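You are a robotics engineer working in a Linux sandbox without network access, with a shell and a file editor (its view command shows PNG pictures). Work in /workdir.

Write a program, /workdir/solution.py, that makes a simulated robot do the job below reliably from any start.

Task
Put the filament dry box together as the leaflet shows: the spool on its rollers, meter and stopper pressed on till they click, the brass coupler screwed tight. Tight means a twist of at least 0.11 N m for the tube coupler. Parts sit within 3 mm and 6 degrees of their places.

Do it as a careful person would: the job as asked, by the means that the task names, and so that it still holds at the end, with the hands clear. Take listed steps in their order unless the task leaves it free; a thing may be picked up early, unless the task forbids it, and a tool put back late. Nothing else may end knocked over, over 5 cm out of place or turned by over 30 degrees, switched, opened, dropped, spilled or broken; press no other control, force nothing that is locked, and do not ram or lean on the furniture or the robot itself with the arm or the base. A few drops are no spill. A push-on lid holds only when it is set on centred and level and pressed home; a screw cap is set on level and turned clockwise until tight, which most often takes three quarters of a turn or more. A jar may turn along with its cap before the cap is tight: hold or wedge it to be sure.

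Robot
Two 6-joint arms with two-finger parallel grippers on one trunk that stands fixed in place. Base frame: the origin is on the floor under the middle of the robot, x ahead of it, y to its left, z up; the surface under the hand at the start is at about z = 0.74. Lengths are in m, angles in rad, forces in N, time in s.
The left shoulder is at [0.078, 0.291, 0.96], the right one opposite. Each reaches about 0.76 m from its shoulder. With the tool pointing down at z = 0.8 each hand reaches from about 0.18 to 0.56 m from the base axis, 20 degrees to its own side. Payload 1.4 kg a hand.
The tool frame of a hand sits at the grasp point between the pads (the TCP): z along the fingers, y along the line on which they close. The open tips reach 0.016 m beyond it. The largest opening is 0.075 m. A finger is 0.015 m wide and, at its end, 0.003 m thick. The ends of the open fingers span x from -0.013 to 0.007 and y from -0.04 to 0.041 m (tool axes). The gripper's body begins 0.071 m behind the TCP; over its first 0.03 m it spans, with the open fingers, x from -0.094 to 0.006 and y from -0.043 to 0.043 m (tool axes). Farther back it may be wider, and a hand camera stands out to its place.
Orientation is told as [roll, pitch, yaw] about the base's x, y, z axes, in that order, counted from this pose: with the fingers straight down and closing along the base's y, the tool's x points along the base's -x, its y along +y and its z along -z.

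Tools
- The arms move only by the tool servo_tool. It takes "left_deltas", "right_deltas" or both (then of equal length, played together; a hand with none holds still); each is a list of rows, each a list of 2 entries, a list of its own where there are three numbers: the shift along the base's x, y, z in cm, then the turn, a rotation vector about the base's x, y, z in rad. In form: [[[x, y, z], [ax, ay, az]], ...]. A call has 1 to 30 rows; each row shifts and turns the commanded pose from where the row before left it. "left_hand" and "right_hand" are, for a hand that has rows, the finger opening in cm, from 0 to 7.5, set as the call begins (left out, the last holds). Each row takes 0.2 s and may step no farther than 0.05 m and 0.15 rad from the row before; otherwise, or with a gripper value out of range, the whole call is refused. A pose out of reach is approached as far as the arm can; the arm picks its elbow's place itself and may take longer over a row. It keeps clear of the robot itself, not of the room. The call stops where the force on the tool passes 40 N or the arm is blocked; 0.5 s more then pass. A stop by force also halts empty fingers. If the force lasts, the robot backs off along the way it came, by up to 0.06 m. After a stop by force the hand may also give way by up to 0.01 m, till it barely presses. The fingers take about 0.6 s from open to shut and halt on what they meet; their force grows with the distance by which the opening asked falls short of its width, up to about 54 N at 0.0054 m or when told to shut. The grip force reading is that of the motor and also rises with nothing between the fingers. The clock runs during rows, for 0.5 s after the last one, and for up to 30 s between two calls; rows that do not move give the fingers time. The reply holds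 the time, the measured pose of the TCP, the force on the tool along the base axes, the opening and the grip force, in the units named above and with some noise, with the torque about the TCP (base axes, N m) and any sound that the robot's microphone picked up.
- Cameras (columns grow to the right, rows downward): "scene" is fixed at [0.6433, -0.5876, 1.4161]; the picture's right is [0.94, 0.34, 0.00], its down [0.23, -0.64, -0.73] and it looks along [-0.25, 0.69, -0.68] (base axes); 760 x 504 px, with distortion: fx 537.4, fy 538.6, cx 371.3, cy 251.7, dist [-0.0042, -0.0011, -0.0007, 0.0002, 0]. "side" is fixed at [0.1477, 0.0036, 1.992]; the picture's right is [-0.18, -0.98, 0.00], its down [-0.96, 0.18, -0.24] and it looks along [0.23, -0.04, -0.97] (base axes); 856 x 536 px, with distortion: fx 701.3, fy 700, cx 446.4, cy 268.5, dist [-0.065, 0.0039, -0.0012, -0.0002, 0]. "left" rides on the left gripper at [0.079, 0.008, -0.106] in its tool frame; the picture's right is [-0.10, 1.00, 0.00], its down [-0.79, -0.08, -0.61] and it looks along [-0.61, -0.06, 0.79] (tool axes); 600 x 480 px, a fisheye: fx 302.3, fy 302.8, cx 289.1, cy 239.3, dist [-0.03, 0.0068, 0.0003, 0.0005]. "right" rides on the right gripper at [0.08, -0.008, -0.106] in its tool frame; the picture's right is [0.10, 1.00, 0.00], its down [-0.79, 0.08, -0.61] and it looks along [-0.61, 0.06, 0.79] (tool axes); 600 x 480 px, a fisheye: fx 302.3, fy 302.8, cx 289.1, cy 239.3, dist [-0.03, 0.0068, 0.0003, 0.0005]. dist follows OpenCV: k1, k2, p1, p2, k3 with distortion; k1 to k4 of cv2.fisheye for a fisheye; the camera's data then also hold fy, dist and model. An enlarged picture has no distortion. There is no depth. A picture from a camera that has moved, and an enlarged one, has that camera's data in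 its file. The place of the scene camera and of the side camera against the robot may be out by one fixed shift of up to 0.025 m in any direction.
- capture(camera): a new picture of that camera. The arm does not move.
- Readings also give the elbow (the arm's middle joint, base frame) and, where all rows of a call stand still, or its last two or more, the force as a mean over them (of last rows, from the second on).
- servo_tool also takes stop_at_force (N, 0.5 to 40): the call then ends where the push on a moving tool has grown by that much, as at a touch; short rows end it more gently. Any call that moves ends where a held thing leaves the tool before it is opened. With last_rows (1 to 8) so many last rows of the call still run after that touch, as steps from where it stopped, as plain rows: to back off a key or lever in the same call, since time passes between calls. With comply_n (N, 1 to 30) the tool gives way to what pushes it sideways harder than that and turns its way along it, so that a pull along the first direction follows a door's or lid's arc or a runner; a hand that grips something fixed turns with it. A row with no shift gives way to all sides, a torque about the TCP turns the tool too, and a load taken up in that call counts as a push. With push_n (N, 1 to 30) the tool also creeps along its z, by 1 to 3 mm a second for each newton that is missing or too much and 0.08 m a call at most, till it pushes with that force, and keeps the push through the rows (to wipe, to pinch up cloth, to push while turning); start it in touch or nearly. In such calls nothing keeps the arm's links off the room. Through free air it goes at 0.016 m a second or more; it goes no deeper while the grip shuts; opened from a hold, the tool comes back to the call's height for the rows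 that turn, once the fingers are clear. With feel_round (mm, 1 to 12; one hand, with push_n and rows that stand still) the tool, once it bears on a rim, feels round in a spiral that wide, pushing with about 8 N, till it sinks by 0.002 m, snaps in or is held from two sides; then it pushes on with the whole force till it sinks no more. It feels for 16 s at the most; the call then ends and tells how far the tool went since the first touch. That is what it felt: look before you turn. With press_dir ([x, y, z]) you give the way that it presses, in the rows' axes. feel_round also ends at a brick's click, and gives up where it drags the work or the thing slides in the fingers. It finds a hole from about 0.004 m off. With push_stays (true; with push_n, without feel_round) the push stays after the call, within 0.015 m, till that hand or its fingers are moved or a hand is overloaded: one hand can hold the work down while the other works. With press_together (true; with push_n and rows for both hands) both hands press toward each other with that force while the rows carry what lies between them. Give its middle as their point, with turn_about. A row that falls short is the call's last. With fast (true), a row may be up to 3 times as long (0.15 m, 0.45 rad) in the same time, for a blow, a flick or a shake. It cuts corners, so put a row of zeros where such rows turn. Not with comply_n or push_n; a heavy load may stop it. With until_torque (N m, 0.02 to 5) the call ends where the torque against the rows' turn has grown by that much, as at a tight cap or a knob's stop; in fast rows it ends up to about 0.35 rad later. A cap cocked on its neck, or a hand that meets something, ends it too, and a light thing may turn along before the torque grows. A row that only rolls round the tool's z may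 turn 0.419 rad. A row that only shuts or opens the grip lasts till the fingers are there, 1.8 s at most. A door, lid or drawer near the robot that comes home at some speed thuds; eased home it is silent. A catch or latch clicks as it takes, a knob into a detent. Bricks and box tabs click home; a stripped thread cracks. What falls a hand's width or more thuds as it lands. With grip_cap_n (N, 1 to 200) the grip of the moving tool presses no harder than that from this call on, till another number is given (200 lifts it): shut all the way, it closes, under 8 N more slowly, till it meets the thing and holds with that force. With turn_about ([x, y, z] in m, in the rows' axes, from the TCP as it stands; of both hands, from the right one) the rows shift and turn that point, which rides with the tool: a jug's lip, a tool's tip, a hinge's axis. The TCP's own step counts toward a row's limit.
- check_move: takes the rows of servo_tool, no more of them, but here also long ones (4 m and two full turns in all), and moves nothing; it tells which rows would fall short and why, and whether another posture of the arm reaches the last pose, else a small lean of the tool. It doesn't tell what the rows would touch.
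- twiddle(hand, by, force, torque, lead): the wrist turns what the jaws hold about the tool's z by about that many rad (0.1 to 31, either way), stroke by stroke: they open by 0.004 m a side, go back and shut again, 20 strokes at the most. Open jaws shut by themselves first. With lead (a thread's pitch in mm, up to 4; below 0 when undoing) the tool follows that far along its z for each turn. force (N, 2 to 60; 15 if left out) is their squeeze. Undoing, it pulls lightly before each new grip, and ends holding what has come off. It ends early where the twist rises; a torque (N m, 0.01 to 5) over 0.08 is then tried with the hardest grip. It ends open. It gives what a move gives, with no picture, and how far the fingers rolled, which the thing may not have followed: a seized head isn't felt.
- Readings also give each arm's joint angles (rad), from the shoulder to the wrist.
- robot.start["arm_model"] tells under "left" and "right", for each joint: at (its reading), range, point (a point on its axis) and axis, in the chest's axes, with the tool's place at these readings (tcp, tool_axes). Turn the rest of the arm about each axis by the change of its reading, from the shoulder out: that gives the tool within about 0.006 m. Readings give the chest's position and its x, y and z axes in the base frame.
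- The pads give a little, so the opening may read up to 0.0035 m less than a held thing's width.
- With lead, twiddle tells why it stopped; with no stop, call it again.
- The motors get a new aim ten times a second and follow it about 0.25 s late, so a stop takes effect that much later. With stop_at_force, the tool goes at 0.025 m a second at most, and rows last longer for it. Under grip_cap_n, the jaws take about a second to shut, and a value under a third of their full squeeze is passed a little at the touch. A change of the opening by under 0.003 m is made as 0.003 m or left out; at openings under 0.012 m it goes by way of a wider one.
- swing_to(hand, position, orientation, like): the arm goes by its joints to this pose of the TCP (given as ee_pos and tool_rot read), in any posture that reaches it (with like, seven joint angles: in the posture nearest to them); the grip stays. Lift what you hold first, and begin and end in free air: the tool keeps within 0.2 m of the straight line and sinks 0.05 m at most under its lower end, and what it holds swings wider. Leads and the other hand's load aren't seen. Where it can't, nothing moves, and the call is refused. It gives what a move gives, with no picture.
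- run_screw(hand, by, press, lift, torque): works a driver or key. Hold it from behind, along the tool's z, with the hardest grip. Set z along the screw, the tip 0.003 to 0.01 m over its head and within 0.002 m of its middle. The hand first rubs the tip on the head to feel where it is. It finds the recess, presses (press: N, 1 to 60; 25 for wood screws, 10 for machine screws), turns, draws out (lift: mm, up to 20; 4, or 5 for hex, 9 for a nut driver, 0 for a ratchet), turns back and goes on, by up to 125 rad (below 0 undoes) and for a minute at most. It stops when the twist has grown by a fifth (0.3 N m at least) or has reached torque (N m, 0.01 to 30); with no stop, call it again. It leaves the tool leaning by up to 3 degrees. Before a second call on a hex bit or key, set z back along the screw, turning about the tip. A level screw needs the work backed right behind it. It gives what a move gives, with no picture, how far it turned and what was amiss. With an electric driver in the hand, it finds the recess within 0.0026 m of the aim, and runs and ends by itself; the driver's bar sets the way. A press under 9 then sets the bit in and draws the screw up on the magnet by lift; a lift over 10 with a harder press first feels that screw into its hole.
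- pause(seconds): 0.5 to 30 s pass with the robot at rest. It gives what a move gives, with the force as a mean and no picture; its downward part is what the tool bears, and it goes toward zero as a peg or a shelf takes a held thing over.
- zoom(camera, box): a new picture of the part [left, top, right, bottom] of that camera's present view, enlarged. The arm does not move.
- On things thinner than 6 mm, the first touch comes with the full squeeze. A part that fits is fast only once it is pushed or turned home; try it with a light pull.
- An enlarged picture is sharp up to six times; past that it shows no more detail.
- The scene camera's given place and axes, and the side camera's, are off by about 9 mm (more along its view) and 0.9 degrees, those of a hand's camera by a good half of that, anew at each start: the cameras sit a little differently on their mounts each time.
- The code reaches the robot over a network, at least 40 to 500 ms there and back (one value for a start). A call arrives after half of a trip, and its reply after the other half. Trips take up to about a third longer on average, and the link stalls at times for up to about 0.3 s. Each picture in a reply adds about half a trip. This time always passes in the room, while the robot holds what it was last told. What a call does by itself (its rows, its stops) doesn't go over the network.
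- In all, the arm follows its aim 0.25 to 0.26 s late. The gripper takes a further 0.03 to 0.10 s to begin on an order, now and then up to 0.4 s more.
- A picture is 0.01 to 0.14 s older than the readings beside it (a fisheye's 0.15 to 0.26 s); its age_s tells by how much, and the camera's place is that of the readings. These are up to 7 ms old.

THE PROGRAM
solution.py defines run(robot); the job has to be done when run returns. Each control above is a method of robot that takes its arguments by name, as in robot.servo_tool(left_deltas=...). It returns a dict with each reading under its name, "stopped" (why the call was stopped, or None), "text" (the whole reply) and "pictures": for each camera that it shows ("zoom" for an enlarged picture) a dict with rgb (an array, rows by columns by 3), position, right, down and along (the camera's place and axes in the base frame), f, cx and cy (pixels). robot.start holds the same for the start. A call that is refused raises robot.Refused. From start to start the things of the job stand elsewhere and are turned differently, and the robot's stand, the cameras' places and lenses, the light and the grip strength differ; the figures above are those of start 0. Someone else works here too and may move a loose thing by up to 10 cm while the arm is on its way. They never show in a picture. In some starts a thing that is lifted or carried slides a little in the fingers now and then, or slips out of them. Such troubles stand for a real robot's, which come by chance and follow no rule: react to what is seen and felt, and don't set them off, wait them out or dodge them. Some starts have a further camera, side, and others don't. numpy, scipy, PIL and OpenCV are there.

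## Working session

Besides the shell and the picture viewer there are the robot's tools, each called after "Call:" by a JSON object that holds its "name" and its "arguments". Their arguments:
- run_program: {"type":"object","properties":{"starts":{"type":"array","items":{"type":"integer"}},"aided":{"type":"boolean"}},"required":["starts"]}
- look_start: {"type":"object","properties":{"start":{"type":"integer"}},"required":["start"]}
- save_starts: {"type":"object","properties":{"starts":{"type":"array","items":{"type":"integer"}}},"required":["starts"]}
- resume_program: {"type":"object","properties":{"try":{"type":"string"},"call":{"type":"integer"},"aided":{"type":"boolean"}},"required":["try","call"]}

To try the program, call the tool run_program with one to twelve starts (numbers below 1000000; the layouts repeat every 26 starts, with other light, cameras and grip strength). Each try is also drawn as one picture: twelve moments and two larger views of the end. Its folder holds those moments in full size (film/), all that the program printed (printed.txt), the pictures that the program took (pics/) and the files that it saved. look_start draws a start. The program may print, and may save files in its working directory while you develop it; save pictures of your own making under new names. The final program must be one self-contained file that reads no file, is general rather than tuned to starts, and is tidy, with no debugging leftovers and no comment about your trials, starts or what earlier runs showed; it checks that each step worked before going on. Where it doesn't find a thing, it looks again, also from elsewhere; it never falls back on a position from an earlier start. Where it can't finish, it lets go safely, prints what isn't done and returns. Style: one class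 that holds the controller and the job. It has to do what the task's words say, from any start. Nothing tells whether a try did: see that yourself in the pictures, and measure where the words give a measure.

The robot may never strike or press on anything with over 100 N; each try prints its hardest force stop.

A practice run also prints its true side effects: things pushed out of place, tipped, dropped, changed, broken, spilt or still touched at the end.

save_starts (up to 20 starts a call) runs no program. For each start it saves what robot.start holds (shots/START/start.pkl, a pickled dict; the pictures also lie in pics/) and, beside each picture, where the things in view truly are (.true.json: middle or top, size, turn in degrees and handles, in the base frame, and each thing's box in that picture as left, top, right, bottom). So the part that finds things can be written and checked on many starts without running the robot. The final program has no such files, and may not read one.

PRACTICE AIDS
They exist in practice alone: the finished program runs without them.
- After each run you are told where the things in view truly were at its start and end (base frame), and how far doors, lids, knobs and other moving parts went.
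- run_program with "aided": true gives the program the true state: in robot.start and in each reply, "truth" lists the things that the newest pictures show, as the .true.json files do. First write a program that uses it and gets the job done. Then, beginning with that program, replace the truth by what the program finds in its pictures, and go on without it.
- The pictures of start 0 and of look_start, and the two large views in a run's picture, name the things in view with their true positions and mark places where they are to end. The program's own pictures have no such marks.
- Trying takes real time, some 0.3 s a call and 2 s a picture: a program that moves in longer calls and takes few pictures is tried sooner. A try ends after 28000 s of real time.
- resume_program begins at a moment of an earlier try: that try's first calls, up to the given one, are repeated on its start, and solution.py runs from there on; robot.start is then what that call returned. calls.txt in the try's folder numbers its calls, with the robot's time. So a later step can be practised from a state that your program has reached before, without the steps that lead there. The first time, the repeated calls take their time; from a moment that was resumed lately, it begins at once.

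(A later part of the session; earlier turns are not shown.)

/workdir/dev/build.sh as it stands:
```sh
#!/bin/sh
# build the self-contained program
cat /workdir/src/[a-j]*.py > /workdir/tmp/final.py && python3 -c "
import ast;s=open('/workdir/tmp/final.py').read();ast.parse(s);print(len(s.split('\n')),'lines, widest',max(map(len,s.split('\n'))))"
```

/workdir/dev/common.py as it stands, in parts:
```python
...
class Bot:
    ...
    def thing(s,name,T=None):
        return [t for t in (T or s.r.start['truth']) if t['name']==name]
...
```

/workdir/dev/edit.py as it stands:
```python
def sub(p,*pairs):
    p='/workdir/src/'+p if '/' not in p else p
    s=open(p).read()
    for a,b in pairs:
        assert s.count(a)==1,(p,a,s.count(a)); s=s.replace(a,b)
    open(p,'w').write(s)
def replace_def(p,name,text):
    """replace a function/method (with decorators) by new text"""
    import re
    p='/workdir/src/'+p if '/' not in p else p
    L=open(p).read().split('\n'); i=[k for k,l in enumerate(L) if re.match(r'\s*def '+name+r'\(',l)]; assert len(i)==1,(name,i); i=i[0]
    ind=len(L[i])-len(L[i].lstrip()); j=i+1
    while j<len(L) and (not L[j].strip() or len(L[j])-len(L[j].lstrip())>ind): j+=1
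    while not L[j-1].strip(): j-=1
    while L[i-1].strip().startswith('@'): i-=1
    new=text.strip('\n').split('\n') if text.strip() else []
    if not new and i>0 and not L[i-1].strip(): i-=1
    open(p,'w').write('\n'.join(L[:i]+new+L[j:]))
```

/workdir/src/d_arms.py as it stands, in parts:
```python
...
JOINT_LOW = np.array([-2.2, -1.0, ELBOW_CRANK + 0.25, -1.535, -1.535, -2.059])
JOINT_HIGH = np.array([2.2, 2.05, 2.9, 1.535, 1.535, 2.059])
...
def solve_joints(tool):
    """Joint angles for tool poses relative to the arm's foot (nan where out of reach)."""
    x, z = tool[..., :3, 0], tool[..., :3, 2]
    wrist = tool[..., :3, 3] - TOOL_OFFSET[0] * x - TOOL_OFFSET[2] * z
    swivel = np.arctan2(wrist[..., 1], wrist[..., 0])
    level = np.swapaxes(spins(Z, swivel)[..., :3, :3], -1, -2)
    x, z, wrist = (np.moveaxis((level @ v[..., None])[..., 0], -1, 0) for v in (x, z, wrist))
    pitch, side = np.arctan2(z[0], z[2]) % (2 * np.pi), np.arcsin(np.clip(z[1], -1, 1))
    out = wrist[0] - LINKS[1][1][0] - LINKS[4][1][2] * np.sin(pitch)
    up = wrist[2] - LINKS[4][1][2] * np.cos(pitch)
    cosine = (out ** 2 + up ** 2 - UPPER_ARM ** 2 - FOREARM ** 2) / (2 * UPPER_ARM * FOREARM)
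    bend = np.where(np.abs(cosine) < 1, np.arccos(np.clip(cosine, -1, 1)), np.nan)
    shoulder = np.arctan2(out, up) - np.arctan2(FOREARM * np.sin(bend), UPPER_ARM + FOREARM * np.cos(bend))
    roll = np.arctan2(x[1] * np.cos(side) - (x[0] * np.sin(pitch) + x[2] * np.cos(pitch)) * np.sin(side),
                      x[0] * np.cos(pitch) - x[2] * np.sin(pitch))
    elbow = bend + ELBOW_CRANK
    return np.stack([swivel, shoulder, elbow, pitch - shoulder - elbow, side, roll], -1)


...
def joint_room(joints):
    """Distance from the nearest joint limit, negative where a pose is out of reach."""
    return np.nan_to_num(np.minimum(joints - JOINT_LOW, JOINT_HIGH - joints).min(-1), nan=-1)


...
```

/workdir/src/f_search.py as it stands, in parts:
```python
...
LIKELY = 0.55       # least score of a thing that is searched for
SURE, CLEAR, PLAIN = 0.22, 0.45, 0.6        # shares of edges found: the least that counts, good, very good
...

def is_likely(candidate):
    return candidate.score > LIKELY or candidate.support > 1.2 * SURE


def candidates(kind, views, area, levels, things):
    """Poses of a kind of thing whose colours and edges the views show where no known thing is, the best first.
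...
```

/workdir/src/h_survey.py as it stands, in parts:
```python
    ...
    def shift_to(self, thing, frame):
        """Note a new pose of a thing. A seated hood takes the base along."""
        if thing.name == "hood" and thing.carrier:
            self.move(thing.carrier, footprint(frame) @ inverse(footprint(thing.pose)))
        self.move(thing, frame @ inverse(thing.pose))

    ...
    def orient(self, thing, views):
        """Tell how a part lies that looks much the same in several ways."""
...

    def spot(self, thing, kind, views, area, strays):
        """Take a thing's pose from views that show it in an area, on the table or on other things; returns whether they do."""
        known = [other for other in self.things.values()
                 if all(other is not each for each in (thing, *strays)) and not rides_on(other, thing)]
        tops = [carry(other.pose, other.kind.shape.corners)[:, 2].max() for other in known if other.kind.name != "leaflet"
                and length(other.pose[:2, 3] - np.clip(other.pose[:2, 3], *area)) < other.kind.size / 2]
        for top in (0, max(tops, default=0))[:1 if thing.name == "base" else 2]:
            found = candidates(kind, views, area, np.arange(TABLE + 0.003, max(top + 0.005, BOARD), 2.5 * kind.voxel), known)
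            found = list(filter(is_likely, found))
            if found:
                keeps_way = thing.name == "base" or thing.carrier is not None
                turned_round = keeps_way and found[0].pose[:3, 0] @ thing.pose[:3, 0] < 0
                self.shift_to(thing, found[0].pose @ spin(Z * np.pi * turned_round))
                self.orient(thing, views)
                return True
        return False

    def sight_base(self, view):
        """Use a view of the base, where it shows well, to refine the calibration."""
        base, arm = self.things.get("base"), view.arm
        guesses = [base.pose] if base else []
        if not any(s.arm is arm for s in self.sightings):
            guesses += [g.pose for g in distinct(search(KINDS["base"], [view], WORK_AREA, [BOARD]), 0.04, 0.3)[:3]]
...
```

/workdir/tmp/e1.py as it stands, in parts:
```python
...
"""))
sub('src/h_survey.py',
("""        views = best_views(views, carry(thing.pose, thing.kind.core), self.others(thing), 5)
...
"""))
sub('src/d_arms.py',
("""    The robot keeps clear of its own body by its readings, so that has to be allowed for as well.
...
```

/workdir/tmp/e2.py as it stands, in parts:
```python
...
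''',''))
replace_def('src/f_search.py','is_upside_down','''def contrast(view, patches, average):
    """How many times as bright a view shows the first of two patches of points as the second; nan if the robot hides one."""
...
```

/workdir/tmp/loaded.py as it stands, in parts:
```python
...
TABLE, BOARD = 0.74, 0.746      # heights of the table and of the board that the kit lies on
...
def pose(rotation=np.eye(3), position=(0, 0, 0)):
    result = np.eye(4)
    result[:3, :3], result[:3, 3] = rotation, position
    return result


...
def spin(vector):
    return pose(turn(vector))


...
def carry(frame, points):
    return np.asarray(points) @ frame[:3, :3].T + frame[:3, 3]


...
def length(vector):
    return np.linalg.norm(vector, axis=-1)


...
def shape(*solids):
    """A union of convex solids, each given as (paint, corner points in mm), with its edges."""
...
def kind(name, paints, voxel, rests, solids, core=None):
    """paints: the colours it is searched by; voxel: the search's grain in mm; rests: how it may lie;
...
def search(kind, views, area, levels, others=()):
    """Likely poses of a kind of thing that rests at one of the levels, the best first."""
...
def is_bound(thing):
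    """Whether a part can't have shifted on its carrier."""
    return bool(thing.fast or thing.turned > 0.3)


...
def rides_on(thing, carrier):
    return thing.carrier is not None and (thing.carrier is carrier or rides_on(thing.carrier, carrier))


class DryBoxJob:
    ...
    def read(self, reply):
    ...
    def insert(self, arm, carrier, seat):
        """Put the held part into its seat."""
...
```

```bash
cd /workdir; sed -n 650,750p runs/049_start142/log.txt | grep -v "settle\|hold " | cut -c1-250
```

```text
[883 1756s] INJECT amiss hood
[883 1756s] INSPECT ['hood', 'stopper', 'meter', 'coupler']
[885 1762s]   refit hood sup 0.67 seen 0.21 moved [-0.5  0.1 -0.8  1.5  2.7 -1. ]
[886 1762s]   refit hood sup 0.50 seen 0.18 moved [ 0.1 -0.2 -0.5 -1.2  0.9 -1. ]
[886 1762s]   refit stopper sup 0.64 seen 0.72 moved [ 0.4  0.1  0.5 -5.6 -3.9 -0.9]
[886 1762s]   judge stopper seated [0.1 2.4] 0.4deg True 0.00 [([45.8, -22.5, 159.5], -49.0, 0)]
[887 1762s]   refit hood sup 0.56 seen 0.17 moved [-0.2  0.3  0.2  1.3 -1.5  0.2]
[887 1762s]   refit meter sup 0.61 seen 0.74 moved [  0.7  -0.3   0.2 -15.    5.9  -0.6]
[887 1762s]   judge meter seated [0.6 1.9] 1.6deg True 0.00 [([-61.7, 0.1, 159.5], 1.0, 0)]
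[888 1762s]   refit hood sup 0.48 seen 0.09 moved [ 0.2 -0.4 -0.3  0.1  0.7  0. ]
[888 1762s]   refit coupler sup 0.50 seen 0.76 moved [ -0.9   0.8   0.9   3.7 -10.3  -0.6]
[888 1762s]   judge coupler seated [0.4 1.8] 0.7deg True 3.03 [([76.5, 15.1, 160.5], -22.0, 0)]
[893 1781s]   refit hood sup 0.52 seen 0.32 moved [ 1.9  0.2  3.  -0.2  1.3  9.4]
[893 1781s] TAKE hood right cost 0.95 width 44 tilt 30 to base
[897 1799s]   refit hood sup 0.68 seen 0.30 moved [ -2.2  -0.3  -2.   -3.5   9.8 -12.3]
[900 1803s]   refit hood sup 0.62 seen 0.27 moved [-0.1  0.8 -0.4 -1.2 -0.3  2.7]
[902 1807s]   !! ['stopped in row 7 (right hand): the held thing left the tool.']
Trying again: the hood slipped out of the fingers.
[906 1813s] FIND hood [ 393.4 -154.2  801. ]
    cand fallen hood 1 levels 5s [(32, 58, [380, -160, 755]), (19, 44, [400, -187, 750]), (8, 36, [395, -228, 792])]
[914 1832s]   found [ 381.9 -159.5  838.1] z-axis [0.02, 0.0, 1.0] [([0.384, -0.155, 0.837], 0)]
[914 1832s] INSPECT ['hood']
[916 1841s]   refit base sup 0.36 seen 0.12 moved [-1.6 -0.3 -0.   0.4 -0.5  2.8]
[917 1841s]   refit base sup 0.33 seen 0.15 moved [-0.4 -0.2 -0.  -0.2  0.5 -0.2]
[917 1841s]   refit hood sup 0.56 seen 0.40 moved [ -3.7  -1.   -0.1 -11.6  20.4   2.5]
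[917 1841s]   judge hood seated [0.7 0.3] 2.4deg False 0.00 [([-0.0, 0.0, 91.5], 0.0, 0)]
[917 1841s] PLACED hood [([-0.0, 0.0, 91.5], 0.0, 0)]
[917 1841s] INJECT unseen meter
[917 1841s] INSPECT ['hood', 'stopper', 'meter', 'coupler']
[919 1847s]   refit hood sup 0.69 seen 0.25 moved [  5.9   2.8  -0.4  16.2 -36.9  -4. ]
[920 1847s]   refit base sup 0.01 seen 0.09 moved [-0.1 -0.   0.  -0.1  0.2 -0.2]
[920 1847s]   refit hood sup 0.50 seen 0.35 moved [-1.  -0.5  0.1 -2.7  5.9 -0. ]
[920 1847s]   judge hood seated [3.5 0.5] 0.6deg False 0.00 [([-0.0, 0.0, 91.5], 0.0, 0)]
[921 1847s]   refit hood sup 0.52 seen 0.12 moved [ 1.   1.  -0.3  1.7 -3.6 -0.4]
[921 1847s]   refit stopper sup 0.01 seen 0.71 moved [ 1.4  1.4  1.5 -0.8  1.   0. ]
[921 1847s]   judge stopper unseen [0.1 2.4] 0.4deg True 0.00 [([45.8, -22.5, 159.5], -49.0, 0)]
[922 1847s]   refit hood sup 0.54 seen 0.16 moved [-0.3 -0.1  0.1 -1.   2.4  0.9]
[922 1847s]   refit coupler sup 0.01 seen 0.68 moved [-0.6 -0.9 -0.7 -2.5 -2.4 -0. ]
[922 1847s]   judge coupler unseen [0.4 1.8] 0.7deg True 3.03 [([76.5, 15.1, 160.5], -22.0, 0)]
[927 1868s]   refit hood sup 0.58 seen 0.23 moved [-1.4 -1.5  0.7  1.7 -8.3  2.8]
[928 1868s]   refit hood sup 0.54 seen 0.17 moved [-0.7  1.2 -1.  -0.2  1.7 -0. ]
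[928 1868s]   refit stopper sup 0.01 seen 0.71 moved [-0.5 -0.  -0.1  1.7  0.7 -0. ]
[928 1868s]   judge stopper unseen [0.1 2.4] 0.4deg True 0.00 [([45.8, -22.5, 159.5], -49.0, 0)]
[929 1868s]   refit hood sup 0.59 seen 0.10 moved [-0.2  0.3 -0.3  0.4  1.1  0.3]
[929 1868s]   refit coupler sup 0.02 seen 0.71 moved [-0.2 -0.2 -0.1  0.2  1.5  0.2]
[929 1868s]   judge coupler unseen [0.4 1.8] 0.7deg True 3.03 [([76.5, 15.1, 160.5], -22.0, 0)]
[929 1868s] FIND stopper [ 380.3 -106.6  906. ]
    cand stopper 1 levels 0s []
    cand stopper 19 levels 2s [(70, 92, [376, -202, 910]), (64, 89, [380, -206, 907]), (63, 84, [373, -199, 912])]
[940 1906s]   found [ 376.2 -202.4  910.1] z-axis [0.0, 0.02, 1.0] [([0.383, -0.206, 0.905], 0)]
[940 1906s] FIND meter [ 406.1 -213.1  906.6]
    cand meter 1 levels 0s []
    cand meter 19 levels 3s [(36, 45, [272, -179, 904]), (24, 36, [272, -179, 906]), (21, 35, [271, -179, 904])]
    cand stopper 1 levels 0s []
    cand stopper 19 levels 2s [(61, 95, [382, -210, 905]), (55, 84, [383, -210, 906]), (54, 83, [383, -210, 906])]
[949 1934s]   found [ 271.9 -178.9  903.8] z-axis [0.03, -0.01, -1.0] [([0.358, -0.099, 0.905], 0)]
[949 1934s] FIND coupler [333.4 -95.8 907.5]
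    cand coupler 1 levels 0s []
    cand coupler 19 levels 3s [(11, 24, [322, 45, 930]), (12, 24, [420, 42, 934]), (10, 19, [432, 42, 938])]
    cand coupler 1 levels 1s []
    cand coupler 19 levels 8s [(15, 24, [306, -331, 938]), (9, 22, [281, 132, 931]), (14, 22, [309, -337, 938])]
    cand coupler 1 levels 4s [(26, 37, [308, 216, 764]), (11, 27, [304, 216, 759]), (11, 24, [306, 215, 766])]
    cand coupler 19 levels 9s [(54, 73, [429, -222, 906]), (24, 41, [426, -225, 913]), (22, 36, [427, -220, 909])]
    cand meter 1 levels 8s [(17, 25, [188, -84, 751]), (14, 25, [345, -210, 756]), (14, 24, [317, -158, 758])]
    cand meter 19 levels 14s [(41, 79, [356, -101, 907]), (41, 62, [355, -102, 906]), (26, 59, [355, -102, 906])]
[993 2081s]   ORIENT meter by 180 now 1 [0]
[993 2081s]   found [ 428.7 -221.7  906.4] z-axis [-0.02, 0.01, 1.0] [([0.43, -0.218, 0.906], 0)]
[993 2081s] PLACED hood [([-0.0, 0.0, 91.5], 0.0, 0)]
[993 2081s] TAKE stopper right cost 0.94 width 17 tilt 2 to hood
[997 2125s]   refit stopper sup 0.55 seen 0.70 moved [ -0.2   0.7   0.5  -2.4 -18.    4.7]
[1000 2129s]   refit stopper sup 0.47 seen 0.69 moved [ 1.9  0.5 -0.3  1.7 -7.3 -2.2]
[1002 2134s]   MOVED hood to [ 384. -155.  855.] from [[384.0, -155.0, 837.0]]
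[1002 2134s]   MOVED meter to [358. -98. 922.] from [[358.0, -99.0, 905.0]]
[1002 2134s]   MOVED coupler to [ 431. -216.  924.] from [[430.0, -217.0, 906.0]]
[1004 2140s]   MOVED base to [ 373. -105.  760.] from [[384.0, -155.0, 760.0]]
[1004 2140s]   MOVED hood to [379. -83. 862.] from [[384.0, -155.0, 855.0]]
[1004 2140s]   MOVED meter to [357. -18. 924.] from [[358.0, -98.0, 922.0]]
[1004 2140s]   MOVED coupler to [ 426. -138.  936.] from [[431.0, -216.0, 924.0]]
Trying again: the right hand met something.
[1005 2140s]   entered False [21.8 29.9] 4.7deg [([22.0, -2.1, 189.5], -52.0, 6)]
[1006 2143s]   MOVED hood to [379. -84. 883.] from [[380.0, -83.0, 862.0]]
[1006 2143s]   MOVED meter to [357. -19. 944.] from [[357.0, -19.0, 924.0]]
[1006 2143s]   MOVED coupler to [ 427. -139.  958.] from [[427.0, -139.0, 936.0]]
[1008 2150s]   MOVED base to [283. -13. 760.] from [[373.0, -105.0, 760.0]]
[1008 2150s]   MOVED hood to [267. -13. 866.] from [[379.0, -84.0, 883.0]]
[1008 2150s]   MOVED meter to [206. -42. 928.] from [[357.0, -19.0, 944.0]]
[1008 2150s]   MOVED coupler to [315.  43. 939.] from [[427.0, -139.0, 958.0]]
[1009 2153s]   MOVED hood to [281. -12. 859.] from [[267.0, -13.0, 866.0]]
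[1009 2153s]   MOVED meter to [230. -47. 926.] from [[206.0, -42.0, 928.0]]
[1009 2153s]   MOVED coupler to [334.  45. 927.] from [[315.0, 43.0, 939.0]]
[1009 2153s]   !! ['stops so far: 1, the hardest at 48 N', 'stopped in row 11 (right hand): the force on the tool passed its limit at 48 N (the readings are from after the stop).']
Trying again: the right arm was stopped (stopped in row 11 (right hand): the force on the tool passed its limit at 48 N (the readings are from after the stop); the commanded pose is now the measured one).
[1010 2154s]   entered False [113.4  21.7] 6.2deg [([45.4, -13.6, 180.5], 22.0, 1)]
[1011 2157s]   MOVED hood to [285. -10. 878.] from [[281.0, -12.0, 859.0]]
[1011 2157s]   MOVED meter to [228. -41. 944.] from [[230.0, -47.0, 926.0]]
```

```bash
cd /workdir; cat > tmp/finds.py <<'E'
import re,glob,ast,numpy as np
rows=[]
for f in sorted(glob.glob('runs/*/log.txt')):
    L=open(f,errors='ignore').read().split('\n'); cur=None
    for l in L:
        m=re.search(r'\] FIND (\w+)',l)
        if m: cur=m.group(1); c=[]; continue
        if cur and l.startswith('    cand '):
            m=re.match(r'\s+cand (.+?) (\d+) levels \S+ (\[.*\])',l)
            if m: c.append((m.group(1),int(m.group(2)),ast.literal_eval(m.group(3))))
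        m=re.search(r'found \[\s*([-\d.]+)\s+([-\d.]+)\s+([-\d.]+)\s*\] z-axis \[.*?\] (\[.*\])',l)
        if m and cur:
            p=np.array([float(m.group(i)) for i in(1,2,3)]); T=ast.literal_eval(m.group(4))
            err=min([np.linalg.norm(p-np.array(t[0])*1000) for t in T] or [-1])
            own=[x for x in c if cur in x[0] and x[2]]
            if own:
                ok=[y for y in own[-1][2] if y[1]>55 or y[0]>26]
                if ok: rows.append((cur,own[-1][0],ok[0][0],2*(ok[0][1]-ok[0][0]),own[-1][1],round(err),f.split('/')[1]))
            cur=None
for r in sorted(rows): print(*r)
E
python3 tmp/finds.py | awk '{print}' | column -c 200 | head -90
```

```text
bash: column: command not found
Exception ignored on flushing sys.stdout:
BrokenPipeError: [Errno 32] Broken pipe
```

```bash
cd /workdir; python3 tmp/finds.py > tmp/finds.txt; wc -l tmp/finds.txt; paste - - < tmp/finds.txt | cut -c1-150
```

```text
535 tmp/finds.txt
base base 39 68 1 13 048_start150	base base 43 62 1 4 048_start145
base base 43 64 1 13 048_start133	base base 44 72 1 20 028_start24
base base 48 92 1 13 048_start146	base base 51 64 1 6 029_start19
base base 51 90 1 11 049_start141	base base 51 94 1 10 036_start4
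base base 52 66 1 5 029_start19	base base 57 92 1 11 031_start42
base base 58 78 1 13 019_start4	base base 59 66 1 6 029_start19
base base 60 68 1 6 029_start19	base base 66 90 1 6 049_start142
base loaded base 22 68 1 4 049_start145	base loaded base 26 72 1 7 048_start144
base loaded base 28 66 1 12 048_start146	base loaded base 32 58 1 9 048_start141
base loaded base 35 66 1 13 048_start133	base loaded base 39 72 1 3 048_start149
base loaded base 40 78 1 11 048_start150	cartridge cartridge 25 72 1 8 039_start106
cartridge cartridge 27 26 1 13 042_start4	cartridge cartridge 27 48 1 9 041_start14
cartridge cartridge 29 28 1 6 042_start6	cartridge cartridge 30 40 1 8 042_start2
cartridge cartridge 31 68 1 6 014_start21	cartridge cartridge 32 32 1 6 042_start12
cartridge cartridge 32 46 18 6 041_start18	cartridge cartridge 32 54 1 5 041_start24
cartridge cartridge 32 64 1 5 014_start21	cartridge cartridge 33 56 1 6 042_start1
cartridge cartridge 33 62 1 9 049_start145	cartridge cartridge 33 66 1 5 014_start21
cartridge cartridge 34 42 14 10 049_start147	cartridge cartridge 34 54 1 12 041_start14
cartridge cartridge 34 58 1 8 049_start149	cartridge cartridge 34 62 1 15 041_start23
cartridge cartridge 35 54 1 5 042_start2	cartridge cartridge 36 42 1 6 042_start15
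cartridge cartridge 36 46 1 11 042_start7	cartridge cartridge 36 52 1 4 039_start1
cartridge cartridge 36 70 1 6 014_start21	cartridge cartridge 37 38 14 8 049_start145
cartridge cartridge 37 50 1 7 034_start60	cartridge cartridge 37 52 1 3 042_start6
cartridge cartridge 38 46 1 9 042_start15	cartridge cartridge 38 48 1 10 041_start0
cartridge cartridge 38 50 1 12 042_start10	cartridge cartridge 38 62 1 6 041_start18
cartridge cartridge 39 68 1 7 014_start21	cartridge cartridge 40 26 1 7 042_start19
cartridge cartridge 40 46 1 12 042_start4	cartridge cartridge 40 60 1 6 041_start18
cartridge cartridge 40 62 1 6 049_start151	cartridge cartridge 41 52 1 5 029_start19
cartridge cartridge 41 62 1 5 041_start18	cartridge cartridge 41 62 1 6 041_start18
cartridge cartridge 42 68 1 11 041_start24	cartridge cartridge 43 44 13 14 041_start3
cartridge cartridge 43 56 18 7 042_start17	cartridge cartridge 43 68 1 8 030_start19
cartridge cartridge 44 54 1 11 041_start3	cartridge cartridge 44 56 1 8 049_start142
cartridge cartridge 44 60 1 9 042_start10	cartridge cartridge 44 62 1 6 041_start18
cartridge cartridge 46 58 1 5 041_start18	cartridge cartridge 47 56 1 6 041_start18
cartridge cartridge 48 40 13 17 041_start3	cartridge cartridge 48 44 1 5 042_start19
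cartridge cartridge 48 64 1 6 029_start19	cartridge cartridge 49 66 1 6 041_start18
cartridge cartridge 50 28 1 10 049_start151	cartridge cartridge 50 46 1 10 041_start0
cartridge cartridge 51 60 1 5 041_start18	cartridge cartridge 51 60 1 6 042_start12
cartridge cartridge 52 42 1 5 042_start1	cartridge cartridge 54 34 1 9 042_start7
cartridge cartridge 55 54 18 7 042_start17	cartridge cartridge 57 26 1 9 049_start140
coupler coupler 27 24 19 1450 043_start9	coupler coupler 28 24 1 29 043_start3
coupler coupler 28 36 1 7 044_start7	coupler coupler 28 40 19 2228 043_start21
coupler coupler 28 54 1 7 044_start9	coupler coupler 29 20 19 1054 044_start20
coupler coupler 30 22 19 1240 044_start22	coupler coupler 31 22 19 9 044_start20
coupler coupler 31 24 19 2158 043_start21	coupler coupler 31 28 19 1487 043_start9
coupler coupler 31 60 1 13 043_start11	coupler coupler 32 50 1 12 043_start13
coupler coupler 32 68 1 12 043_start11	coupler coupler 34 50 1 11 043_start5
coupler coupler 35 20 19 1467 043_start9	coupler coupler 35 32 1 10 044_start16
coupler coupler 36 58 1 3 048_start149	coupler coupler 38 56 1 15 044_start25
coupler coupler 41 38 1 8 044_start9	coupler coupler 41 46 19 12 048_start146
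coupler coupler 41 66 1 16 034_start39	coupler coupler 42 42 1 16 044_start25
coupler coupler 42 54 1 7 043_start3	coupler coupler 43 20 19 9 043_start22
coupler coupler 43 62 1 19 044_start3	coupler coupler 43 72 1 8 044_start14
coupler coupler 44 46 1 8 029_start17	coupler coupler 44 48 19 4 048_start145
coupler coupler 44 66 1 23 044_start22	coupler coupler 45 64 1 11 043_start5
coupler coupler 46 72 1 9 044_start14	coupler coupler 48 64 1 8 041_start24
coupler coupler 48 64 1 9 041_start24	coupler coupler 51 26 19 14 048_start133
coupler coupler 51 32 1 5 044_start9	coupler coupler 51 44 19 14 048_start133
coupler coupler 51 48 19 6 048_start149	coupler coupler 51 56 1 20 044_start3
coupler coupler 51 64 1 18 043_start22	coupler coupler 53 76 1 11 043_start16
coupler coupler 54 38 19 4 049_start142	coupler coupler 54 56 19 2 048_start145
coupler coupler 54 70 1 6 049_start142	coupler coupler 55 66 1 10 043_start16
coupler coupler 57 32 1 8 043_start21	coupler coupler 58 30 1 9 044_start9
coupler coupler 58 42 19 14 048_start141	coupler coupler 58 50 18 8 048_start141
coupler coupler 58 54 19 6 048_start149	coupler coupler 60 52 19 3 022_start12
coupler coupler 64 26 19 14 044_start22	coupler coupler 64 54 19 10 041_start14
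coupler coupler 64 70 1 6 044_start7	coupler coupler 65 40 19 13 026_start7
coupler coupler 66 30 1 5 043_start18	coupler coupler 66 30 1 14 044_start16
coupler coupler 67 72 1 5 043_start22	coupler coupler 68 28 19 8 043_start18
coupler coupler 68 44 19 10 048_start144	coupler coupler 68 46 19 13 031_start51
coupler coupler 69 24 19 10 048_start141	coupler coupler 70 46 19 13 048_start150
coupler coupler 71 38 19 4 048_start149	coupler coupler 71 40 19 11 048_start146
coupler coupler 71 54 19 8 048_start144	coupler coupler 73 46 18 13 048_start133
coupler coupler 73 58 18 10 048_start150	coupler coupler 75 34 19 17 048_start140
coupler coupler 75 58 19 12 048_start140	coupler coupler 77 70 1 9 043_start13
coupler coupler 89 64 19 11 048_start140	hood fallen hood 16 80 1 16 039_start1
hood fallen hood 20 76 1 40 039_start1	hood fallen hood 25 62 6 4 039_start1
hood fallen hood 27 60 1 56 035_start0	hood fallen hood 28 58 1 15 039_start22
hood fallen hood 29 64 1 11 039_start19	hood fallen hood 29 72 1 9 039_start19
hood fallen hood 30 56 1 13 039_start22	hood fallen hood 30 66 1 34 036_start55
hood fallen hood 30 72 1 8 039_start19	hood fallen hood 32 52 1 5 049_start142
hood fallen hood 33 52 1 11 039_start106	hood fallen hood 35 54 1 16 035_start55
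hood fallen hood 36 68 1 13 036_start55	hood fallen hood 36 80 1 4 049_start142
hood fallen hood 37 50 1 52 039_start22	hood fallen hood 37 64 1 10 039_start19
hood fallen hood 38 64 1 29 036_start55	hood fallen hood 40 64 1 14 039_start22
hood fallen hood 40 66 1 14 036_start55	hood fallen hood 41 60 1 15 035_start55
hood fallen hood 41 66 1 13 039_start22	hood fallen hood 41 66 1 15 036_start55
hood fallen hood 42 70 1 13 039_start22	hood fallen hood 44 62 1 11 035_start4
hood fallen hood 44 64 1 13 039_start22	hood fallen hood 45 34 1 8 041_start14
hood fallen hood 45 58 1 4 048_start149	hood fallen hood 45 64 1 13 036_start55
hood fallen hood 45 70 1 10 039_start19	hood fallen hood 45 70 1 11 035_start4
hood fallen hood 45 86 1 7 039_start0	hood fallen hood 46 80 1 9 041_start24
hood fallen hood 46 84 1 8 044_start20	hood fallen hood 47 70 1 9 039_start19
hood fallen hood 48 86 1 6 037_start43	hood fallen hood 49 52 1 15 035_start55
hood fallen hood 49 64 1 8 036_start47	hood fallen hood 49 68 1 13 036_start55
hood fallen hood 49 74 1 6 039_start14	hood fallen hood 50 44 1 5 039_start110
hood fallen hood 50 62 1 14 036_start55	hood fallen hood 50 66 1 9 035_start4
hood fallen hood 50 66 1 14 036_start55	hood fallen hood 50 70 1 11 039_start19
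hood fallen hood 51 62 1 12 035_start4	hood fallen hood 51 66 1 12 039_start22
hood fallen hood 52 66 1 11 036_start4	hood fallen hood 52 70 1 8 036_start47
hood fallen hood 52 90 1 7 039_start21	hood fallen hood 53 44 1 9 039_start14
hood fallen hood 53 74 1 11 035_start4	hood fallen hood 53 84 1 10 041_start9
hood fallen hood 54 70 1 11 035_start4	hood fallen hood 55 64 1 11 035_start4
hood fallen hood 55 68 1 8 039_start14	hood fallen hood 55 72 1 9 036_start47
hood fallen hood 56 44 1 12 039_start22	hood fallen hood 56 52 1 16 039_start13
hood fallen hood 57 50 1 22 039_start1	hood fallen hood 57 52 1 9 039_start14
hood fallen hood 57 62 1 8 036_start47	hood fallen hood 57 62 1 11 035_start4
hood fallen hood 57 66 1 9 039_start19	hood fallen hood 57 68 1 7 039_start14
hood fallen hood 58 58 1 15 035_start55	hood fallen hood 58 70 1 8 036_start47
hood fallen hood 59 66 1 11 036_start4	hood fallen hood 59 70 1 8 036_start47
hood fallen hood 60 54 1 8 039_start14	hood fallen hood 60 70 1 8 036_start47
hood fallen hood 60 70 1 15 035_start55	hood fallen hood 60 70 1 15 035_start55
hood fallen hood 61 54 1 8 036_start47	hood fallen hood 62 66 1 8 039_start14
hood fallen hood 62 68 1 8 035_start47	hood fallen hood 63 38 1 8 039_start14
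hood fallen hood 63 62 1 6 039_start14	hood fallen hood 63 68 1 6 035_start0
hood fallen hood 63 70 1 11 035_start4	hood fallen hood 64 52 1 14 035_start55
hood fallen hood 64 54 1 11 035_start4	hood fallen hood 64 58 1 7 035_start0
hood fallen hood 64 72 1 7 036_start47	hood fallen hood 65 58 1 7 035_start0
hood fallen hood 65 60 1 14 035_start55	hood fallen hood 65 72 1 8 036_start47
hood fallen hood 66 58 1 7 035_start0	hood fallen hood 68 56 1 7 035_start0
hood fallen hood 69 70 1 15 035_start55	hood fallen hood 70 54 1 7 035_start0
hood fallen hood 70 58 1 8 041_start0	hood fallen hood 70 68 1 7 036_start0
hood fallen hood 70 68 1 15 035_start55	hood fallen hood 71 68 1 7 035_start0
hood fallen hood 73 68 1 7 035_start0	hood hood 26 64 1 69 022_start12
hood hood 29 40 1 10 048_start141	hood hood 29 58 1 5 048_start145
hood hood 30 46 6 11 048_start141	hood hood 32 40 1 11 048_start140
hood hood 32 50 1 12 029_start15	hood hood 35 60 1 8 048_start144
hood hood 35 68 1 16 026_start5	hood hood 39 52 1 12 048_start146
hood hood 39 60 1 10 048_start150	hood hood 39 74 6 11 029_start20
hood hood 39 86 1 9 032_start32	hood hood 40 64 7 12 034_start30
hood hood 40 68 6 9 026_start5	hood hood 40 72 6 4 029_start24
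hood hood 41 52 1 10 048_start140	hood hood 42 58 1 7 029_start18
hood hood 43 56 1 11 048_start150	hood hood 43 58 1 11 048_start150
hood hood 43 58 1 12 048_start140	hood hood 43 58 6 10 030_start5
hood hood 43 74 6 12 014_start4	hood hood 44 48 1 4 048_start145
hood hood 44 66 1 10 048_start146	hood hood 44 72 6 6 030_start5
hood hood 45 48 1 6 048_start145	hood hood 45 52 1 11 048_start150
hood hood 45 52 1 12 048_start140	hood hood 45 92 1 11 014_start4
hood hood 46 56 1 15 048_start133	hood hood 46 64 1 12 048_start140
hood hood 46 68 6 9 030_start19	hood hood 47 56 1 11 048_start140
hood hood 48 46 1 11 048_start146	hood hood 48 50 1 10 048_start140
hood hood 48 60 1 8 048_start144	hood hood 48 66 1 5 048_start149
hood hood 48 90 1 11 032_start62	hood hood 49 74 7 8 030_start5
hood hood 49 76 1 4 044_start14	hood hood 50 50 1 8 048_start141
hood hood 51 60 1 10 048_start150	hood hood 51 66 1 3 048_start149
hood hood 51 72 6 9 030_start5	hood hood 52 66 1 4 048_start149
hood hood 55 48 1 15 048_start133	hood hood 55 68 1 9 048_start144
hood hood 55 70 6 3 048_start149	hood hood 56 78 1 10 029_start20
hood hood 65 66 6 6 029_start19	hood hood 67 74 6 7 029_start19
meter meter 30 66 19 8 043_start13	meter meter 32 32 1 9 044_start3
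meter meter 33 60 1 6 031_start34	meter meter 34 16 1 201 043_start13
meter meter 34 70 19 9 049_start147	meter meter 36 18 19 117 049_start142
meter meter 39 24 19 10 048_start146	meter meter 39 52 1 8 031_start34
meter meter 39 70 1 6 031_start34	meter meter 40 74 1 8 043_start9
meter meter 41 26 1 11 042_start4	meter meter 41 78 1 16 044_start20
meter meter 42 18 1 166 049_start140	meter meter 42 50 19 6 049_start145
meter meter 44 28 1 9 044_start9	meter meter 44 58 1 7 031_start34
meter meter 46 30 19 8 043_start11	meter meter 46 38 1 9 044_start25
meter meter 46 46 1 9 043_start25	meter meter 47 34 1 20 044_start3
meter meter 47 56 20 8 043_start11	meter meter 47 78 1 11 043_start16
meter meter 48 26 19 8 049_start150	meter meter 48 38 1 5 042_start2
meter meter 48 54 19 12 049_start140	meter meter 48 70 1 7 031_start34
meter meter 49 38 1 12 041_start0	meter meter 50 34 1 2 044_start22
meter meter 50 72 1 4 044_start9	meter meter 51 30 1 12 042_start4
meter meter 52 82 1 7 042_start7	meter meter 53 40 19 6 049_start149
meter meter 53 88 1 9 041_start24	meter meter 53 90 1 8 044_start16
meter meter 54 30 1 6 042_start15	meter meter 54 70 19 10 048_start140
meter meter 54 82 1 7 044_start14	meter meter 54 88 1 10 049_start141
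meter meter 55 50 18 9 048_start150	meter meter 55 92 1 12 049_start140
meter meter 56 34 1 7 042_start17	meter meter 56 86 1 12 044_start22
meter meter 56 88 1 8 044_start9	meter meter 57 28 1 10 044_start25
meter meter 57 42 19 9 043_start13	meter meter 58 32 1 6 043_start9
meter meter 58 86 1 11 044_start16	meter meter 59 50 19 6 043_start5
meter meter 59 74 1 7 044_start7	meter meter 59 86 1 8 044_start14
meter meter 59 88 1 14 044_start20	meter meter 61 84 1 8 042_start7
meter meter 62 28 1 8 042_start10	meter meter 62 40 19 9 049_start151
meter meter 63 32 1 4 042_start1	meter meter 63 78 1 7 042_start12
meter meter 63 80 1 11 043_start16	meter meter 63 84 1 5 044_start7
meter meter 64 40 19 10 049_start141	meter meter 65 76 1 7 041_start8
meter meter 65 78 1 8 044_start7	meter meter 65 84 1 14 041_start14
meter meter 67 28 1 8 042_start12	meter meter 67 80 1 8 044_start7
meter meter 67 80 1 8 044_start7	meter meter 68 36 1 5 043_start22
meter meter 68 76 1 6 044_start7	meter meter 68 80 1 8 044_start7
meter meter 68 82 1 9 044_start7	meter meter 68 86 1 14 044_start3
meter meter 69 30 1 4 042_start19	meter meter 69 74 1 8 044_start7
meter meter 69 80 1 4 043_start18	meter meter 71 82 1 10 043_start16
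meter meter 72 80 1 13 043_start16	meter meter 73 34 1 11 043_start3
meter meter 73 84 1 11 043_start16	meter meter 75 80 1 10 043_start5
meter meter 76 28 1 9 044_start16	meter meter 77 84 1 11 043_start16
meter meter 79 86 1 7 042_start6	meter meter 81 86 1 5 043_start18
roller roller 22 68 11 24 036_start55	roller roller 26 88 1 11 029_start19
roller roller 31 78 1 8 041_start14	roller roller 31 90 1 9 032_start26
roller roller 33 68 1 16 049_start150	roller roller 35 72 1 9 019_start4
roller roller 37 86 1 11 034_start30	roller roller 37 88 1 15 031_start46
roller roller 38 42 1 12 041_start0	roller roller 39 82 1 8 032_start32
roller roller 40 72 1 10 041_start14	roller roller 41 88 1 11 041_start9
roller roller 42 66 1 6 032_start28	roller roller 43 88 1 5 041_start3
roller roller 45 50 1 13 019_start4	roller roller 45 84 1 4 041_start24
roller roller 47 56 1 6 041_start24	roller roller 49 46 1 16 041_start3
roller roller 50 56 1 7 032_start38	roller roller 50 56 1 10 041_start5
roller roller 50 90 1 6 034_start55	roller roller 51 70 1 17 041_start23
roller roller 51 92 1 11 041_start0	roller roller 52 68 1 15 031_start51
roller roller 52 80 18 8 028_start17	roller roller 52 84 1 12 041_start18
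roller roller 52 90 1 6 048_start133	roller roller 53 76 1 13 049_start147
roller roller 54 28 1 5 014_start22	roller roller 55 64 1 7 032_start38
roller roller 55 86 1 7 032_start29	roller roller 57 60 18 11 041_start5
roller roller 58 48 18 5 028_start18	roller roller 58 82 1 7 041_start3
roller roller 58 82 1 11 041_start18	roller roller 58 86 1 5 029_start19
roller roller 59 88 1 12 019_start4	roller roller 60 48 1 6 049_start141
roller roller 60 58 1 8 032_start38	roller roller 60 86 1 10 041_start18
roller roller 61 46 1 19 041_start23	roller roller 62 46 18 4 028_start18
roller roller 63 50 18 6 028_start18	roller roller 63 64 1 7 032_start38
roller roller 63 64 1 7 032_start38	roller roller 63 82 18 7 028_start17
roller roller 64 58 18 8 028_start18	roller roller 65 48 1 7 032_start38
roller roller 66 58 18 5 028_start18	roller roller 67 50 18 7 028_start18
roller roller 69 28 18 8 028_start17	roller roller 69 62 1 7 032_start38
roller roller 70 62 1 7 032_start38	roller roller 71 52 1 7 032_start38
roller roller 71 54 1 8 041_start0	spool spool 32 62 1 6 028_start15
spool spool 33 30 1 13 041_start23	spool spool 33 68 1 9 048_start146
spool spool 34 60 1 6 029_start15	spool spool 36 22 1 5 041_start3
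spool spool 36 42 1 10 049_start141	spool spool 36 46 1 8 048_start144
spool spool 36 74 1 11 028_start11	spool spool 44 56 1 4 049_start142
spool spool 47 64 1 9 041_start0	spool spool 48 40 1 5 041_start24
spool spool 48 72 1 8 041_start3	spool spool 49 58 1 7 041_start14
spool spool 50 58 1 11 049_start150	spool spool 51 62 1 4 048_start149
spool spool 52 38 1 5 041_start24	spool spool 54 56 1 5 049_start149
spool spool 55 82 1 3 049_start149	stopper stopper 28 24 19 1241 044_start22
stopper stopper 30 20 19 1211 043_start11	stopper stopper 30 20 19 1422 044_start3
stopper stopper 33 26 19 1230 044_start22	stopper stopper 35 22 19 1232 044_start22
stopper stopper 37 60 18 7 029_start20	stopper stopper 41 84 1 10 030_start5
stopper stopper 42 86 1 5 048_start149	stopper stopper 44 82 1 22 044_start3
stopper stopper 45 84 1 21 043_start3	stopper stopper 47 68 1 16 044_start3
stopper stopper 47 80 1 9 044_start22	stopper stopper 47 82 1 21 043_start3
stopper stopper 47 88 1 10 029_start11	stopper stopper 47 88 1 11 029_start11
stopper stopper 50 72 1 16 043_start16	stopper stopper 50 78 1 16 032_start49
stopper stopper 51 82 1 12 043_start3	stopper stopper 51 86 1 9 043_start21
stopper stopper 51 86 1 11 029_start11	stopper stopper 52 82 1 7 032_start32
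stopper stopper 52 84 1 21 043_start3	stopper stopper 52 88 1 11 029_start11
stopper stopper 53 46 1 14 043_start16	stopper stopper 53 54 19 3 044_start14
stopper stopper 53 78 1 13 030_start5	stopper stopper 53 82 1 13 029_start11
stopper stopper 54 88 1 12 029_start11	stopper stopper 55 66 1 13 043_start16
stopper stopper 55 70 1 9 044_start20	stopper stopper 55 72 1 9 044_start20
stopper stopper 55 76 1 7 031_start36	stopper stopper 55 76 1 9 043_start18
stopper stopper 55 80 1 12 029_start11	stopper stopper 55 84 1 9 043_start9
stopper stopper 55 88 1 10 029_start11	stopper stopper 56 84 1 10 043_start5
stopper stopper 56 84 1 13 043_start5	stopper stopper 56 86 1 11 029_start11
stopper stopper 57 74 1 9 030_start5	stopper stopper 57 78 1 20 043_start3
stopper stopper 57 82 1 9 044_start16	stopper stopper 57 84 1 5 043_start22
stopper stopper 58 50 19 12 041_start14	stopper stopper 58 70 1 12 043_start13
stopper stopper 58 76 1 7 031_start36	stopper stopper 58 82 1 14 049_start147
stopper stopper 59 68 1 9 044_start20	stopper stopper 59 68 1 13 043_start16
stopper stopper 59 84 1 6 029_start19	stopper stopper 59 84 1 8 043_start9
stopper stopper 59 84 1 10 043_start21	stopper stopper 60 72 1 14 031_start46
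stopper stopper 60 74 1 9 044_start20	stopper stopper 60 74 1 14 043_start16
stopper stopper 60 86 1 5 034_start44	stopper stopper 61 80 1 13 030_start5
stopper stopper 62 70 1 11 044_start20	stopper stopper 62 76 1 9 031_start36
stopper stopper 63 82 1 7 043_start22	stopper stopper 64 72 1 11 043_start13
stopper stopper 64 72 1 12 043_start16	stopper stopper 65 80 1 8 031_start36
stopper stopper 65 82 1 11 041_start0	stopper stopper 66 74 1 9 044_start16
stopper stopper 66 76 1 8 043_start13	stopper stopper 67 68 1 12 043_start13
stopper stopper 67 78 1 6 044_start7	stopper stopper 67 80 1 8 031_start36
stopper stopper 68 80 1 7 031_start36	stopper stopper 69 32 19 10 044_start14
stopper stopper 69 70 1 10 043_start13	stopper stopper 69 78 1 7 031_start36
stopper stopper 69 80 1 8 031_start36	stopper stopper 69 80 1 9 043_start18
stopper stopper 70 44 19 9 049_start142	stopper stopper 71 52 19 10 041_start24
stopper stopper 75 46 1 20 043_start3	stopper stopper 75 46 19 8 044_start7
stopper stopper 75 78 1 6 032_start62	stopper stopper 75 78 1 7 031_start36
stopper stopper 76 64 19 252 044_start3	
```

```bash
cd /workdir; cat tmp/tp.py; python3 tmp/tp.py runs/049_start140 1036 1046 2>&1 | cut -c1-260; tail -8 runs/049_start140/calls.txt | cut -c1-200
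```

```text
import sys; sys.path.insert(0,'/workdir/dev')
from harness import *
folder,a,b=sys.argv[1],int(sys.argv[2]),int(sys.argv[3])
d=pickle.load(open(folder+'/tape.pkl','rb')); st=d['start']
np.set_printoptions(precision=0,suppress=True,linewidth=200)
cmd={}
for name in('left','right'):
    pts=st['arm_model'][name]['point']; foot=shift(np.add(st['chest position'],[*pts[0][:2],pts[1][2]]))
    cmd[name]=[foot,DryBoxJob.reported_tool(st,name)]
for i,(n,k,r) in enumerate(d['log'],1):
    if isinstance(r,str): 
        if a<=i<=b: print(i,n,'REFUSED',r[:100])
        continue
    for name in('left','right'):
        foot,T=cmd[name]
        used=False
        if n=='servo_tool' and name+'_deltas' in k:
            for s,w in k[name+'_deltas']: T=nudged(T,np.r_[np.array(s)/100,w])
            used=True
        if n=='swing_to' and k['hand']==name:
            T=pose(Rotation.from_euler('xyz',k['orientation']).as_matrix()@np.diag([-1,1,-1]),k['position']); used=True
        cmd[name][1]=T
        if used and a<=i<=b:
            q=solve_joints(inverse(foot)@DryBoxJob.reported_tool(r,name)); c=solve_joints(inverse(foot)@T)
            print(i,n[:2],name[0],len(k.get(name+'_deltas',[])),'q',q*1000,'lead',(c-q)*1000,'F',np.array(r[name+'_ft_force']),'op',round(r[name+'_opening']*1000),r.get('stopped') or '')
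    if n in('zoom','capture') and a<=i<=b: print(i,n)
1036 se r 4 q [ 615.  851.  805. 1211.   -8.  148.] lead [ 2. 68. 82. -2.  0.  3.] F [ 1.  1. 17.] op 0 
1037 se r 4 q [ 616.  836.  842. 1187.   -9.  147.] lead [  3. 110.  88.  13.   0.   6.] F [ 1.  1. 22.] op 0 
1038 se r 3 q [ 616.  838.  845. 1186.   -8.  148.] lead [  4. 135. 118.   5.   0.   7.] F [-0.  1. 27.] op 0 
1039 se r 3 q [ 617.  849.  847. 1184.   -9.  148.] lead [  4. 150. 146.   0.   0.   8.] F [-2. -1. 29.] op 0 
1040 se r 3 q [ 617.  787.  915. 1126.   -8.  148.] lead [  5. 222. 139.  19.  -0.  10.] F [ 2.  2. 11.] op 0 
1041 se r 4 q [ 617.  830.  837. 1190.   -8.  147.] lead [  6. 238. 120.  52.  -1.  13.] F [-3. -4.  5.] op 0 
1042 se r 5 q [ 612.  909.  332. 1304.   -7.  148.] lead [   2.  -79.  504. -114.   -0.   -3.] F [-3. -1. -1.] op 0 
1043 sw r 0 q [613.  nan  nan  nan  -8. 149.] lead [-1. nan nan nan  1. -0.] F [-1.  0.  0.] op 0 
1035 2537.7 s servo_tool
1036 2539.6 s servo_tool
1037 2541.2 s servo_tool
1038 2542.8 s servo_tool
1039 2545.1 s servo_tool
1040 2546.9 s servo_tool
1041 2548.8 s servo_tool
1042 2550.0 s swing_to
```

```bash
cd /workdir; cat > tmp/e.py <<'E'
import sys; sys.path.insert(0,'/workdir/dev')
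from edit import *
sub('d_arms.py',
 ('''    """Joint angles for tool poses relative to the arm's foot (nan where out of reach)."""''',
  '''    """Joint angles for tool poses relative to the arm's foot; out of reach, the elbow comes out beyond its limits."""'''),
 ("    bend = np.where(np.abs(cosine) < 1, np.arccos(np.clip(cosine, -1, 1)), np.nan)\n","    bend = np.arccos(np.clip(cosine, -1, 1))\n"),
 ("    return np.nan_to_num(np.minimum(joints - JOINT_LOW, JOINT_HIGH - joints).min(-1), nan=-1)","    return np.minimum(joints - JOINT_LOW, JOINT_HIGH - joints).min(-1)"))
replace_def('h_survey.py','spot','''
    def spot(self, thing, kind, views, area, strays):
        """Take a thing's pose from views that show it in an area, on the table or on other things; returns whether they do.

        A doubtful find counts only if there is no clear one, and not for a part that was bound to its carrier.
        """
        known = [other for other in self.things.values()
                 if all(other is not each for each in (thing, *strays)) and not rides_on(other, thing)]
        tops = [carry(other.pose, other.kind.shape.corners)[:, 2].max() for other in known if other.kind.name != "leaflet"
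                and length(other.pose[:2, 3] - np.clip(other.pose[:2, 3], *area)) < other.kind.size / 2]
        found = []
        for top in (0, max(tops, default=0))[:1 if thing.name == "base" else 2]:
            if not any(map(is_clear, found)):
                levels = np.arange(TABLE + 0.003, max(top + 0.005, BOARD), 2.5 * kind.voxel)
                found += filter(is_clear if is_bound(thing) else is_likely, candidates(kind, views, area, levels, known))
        if found:
            frame = max(found, key=is_clear).pose
            keeps_way = thing.name in ("base", "hood") or thing.carrier is not None
            self.shift_to(thing, frame @ spin(Z * np.pi * (keeps_way and frame[:3, 0] @ thing.pose[:3, 0] < 0)))
            self.orient(thing, views)
        return bool(found)
''')
sub('f_search.py',
 ('''def is_likely(candidate):
    return candidate.score > LIKELY or candidate.support > 1.2 * SURE
''','''def is_clear(candidate):
    return candidate.score > LIKELY


def is_likely(candidate):
    return is_clear(candidate) or candidate.support > 1.2 * SURE
'''))
E
python3 tmp/e.py; grep -n "nan" src/*.py | cut -c1-170; sh dev/build.sh; cat dev/harness.py | head -40 | cut -c1-200
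```

```text
src/f_search.py:184:    """How many times as bright a view shows the first of two patches of points as the second; nan if the robot hides one."""
src/f_search.py:188:    first, second = (average(shade[free]) if free.mean() > 0.4 else np.nan for shade, free in zip(shades, shown))
src/f_search.py:201:    return np.nansum(evidence) < 0
src/f_search.py:207:    return np.nansum([np.log(contrast(view, carry(meter, [corner, corner * [-1, -1, 1]]), np.mean)) for view in views]) < 0
2340 lines, widest 140
"""dev harness: loads src/*.py, records replies, replays them"""
import sys,os,glob,pickle,time,traceback,shutil
os.environ.setdefault('OPENBLAS_NUM_THREADS','1')
sys.path.insert(0,'/workdir/dev')
SRC=os.environ.get('SRC','/workdir/src')
SOURCE=''.join(open(f).read() for f in sorted(glob.glob(SRC+'/[a-y]*.py')))
def load(text,name):
    open(name,'w').write(text); exec(compile(text,name,'exec'),globals())
load(SOURCE,os.path.abspath('loaded.py') if '/runs/' in os.getcwd() else '/workdir/tmp/loaded.py')
cv2.setNumThreads(1)
np.set_printoptions(suppress=True,precision=1,linewidth=170)
NAMES={'roller base':'base','clear hood':'hood','sample spool':'spool','spool roller':'roller','desiccant cartridge':'cartridge','humidity meter':'meter','outlet stopper':'stopper','tube coupler':'cou
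class Tap:
    """wraps the robot; keeps replies (without pixels) and the newest truth"""
    def __init__(s,robot):
        s.r=robot; s.start=robot.start; s.Refused=robot.Refused; s.log=[]; s.truth={}; s.n=0; s.t=0; s.note(robot.start)
    def note(s,r):
        s.t=r.get('t',s.t); new={}
        for t in r.get('truth') or []:
            if t['name'] in NAMES: new.setdefault(NAMES[t['name']],[]).append(t)
        for k,v in new.items():
            if k in('roller','cartridge') and len(v)<2:
                v=v+sorted(s.truth.get(k,[]),key=lambda t:-length(np.subtract(t['centre'],v[0]['centre'])))[:1]
            s.truth[k]=v
    def __getattr__(s,name):
        def f(**k):
            s.n+=1
            try: r=getattr(s.r,name)(**k)
            except s.Refused as e: s.log.append((name,k,str(e))); raise
            c=dict(r)
            if 'pictures' in c: c['pictures']={a:{x:y for x,y in p.items() if x!='rgb'} for a,p in c['pictures'].items()}
            s.log.append((name,k,c)); s.note(r); return r
        return f
    def save(s): pickle.dump(dict(start=dict(s.start),log=s.log),open('tape.pkl','wb'))
class Done(BaseException): pass
class Replay:
    class Refused(Exception): pass
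    def __init__(s,folder,stop=10**9):
        d=pickle.load(open(folder+'/tape.pkl','rb')); s.start=d['start']; s.log=d['log']; s.i=0; s.folder=folder; s.stop=stop
        s.files=[f for f in sorted(glob.glob(folder+'/pics/*.png'),key=lambda f:int(os.path.basename(f).split('_')[0])) if not os.path.basename(f).startswith('000_')]
```

```bash
cd /workdir; cp tmp/final.py bak/final_050.py; rm -rf bak/src_050; cp -r src bak/src_050; cp tmp/final.py solution.py; python3 -m pyflakes solution.py 2>&1 | head; python3 -c "import runpy; runpy.run_path('solution.py'); print('loads')"
```

```text
python3.13: No module named pyflakes
loads
```

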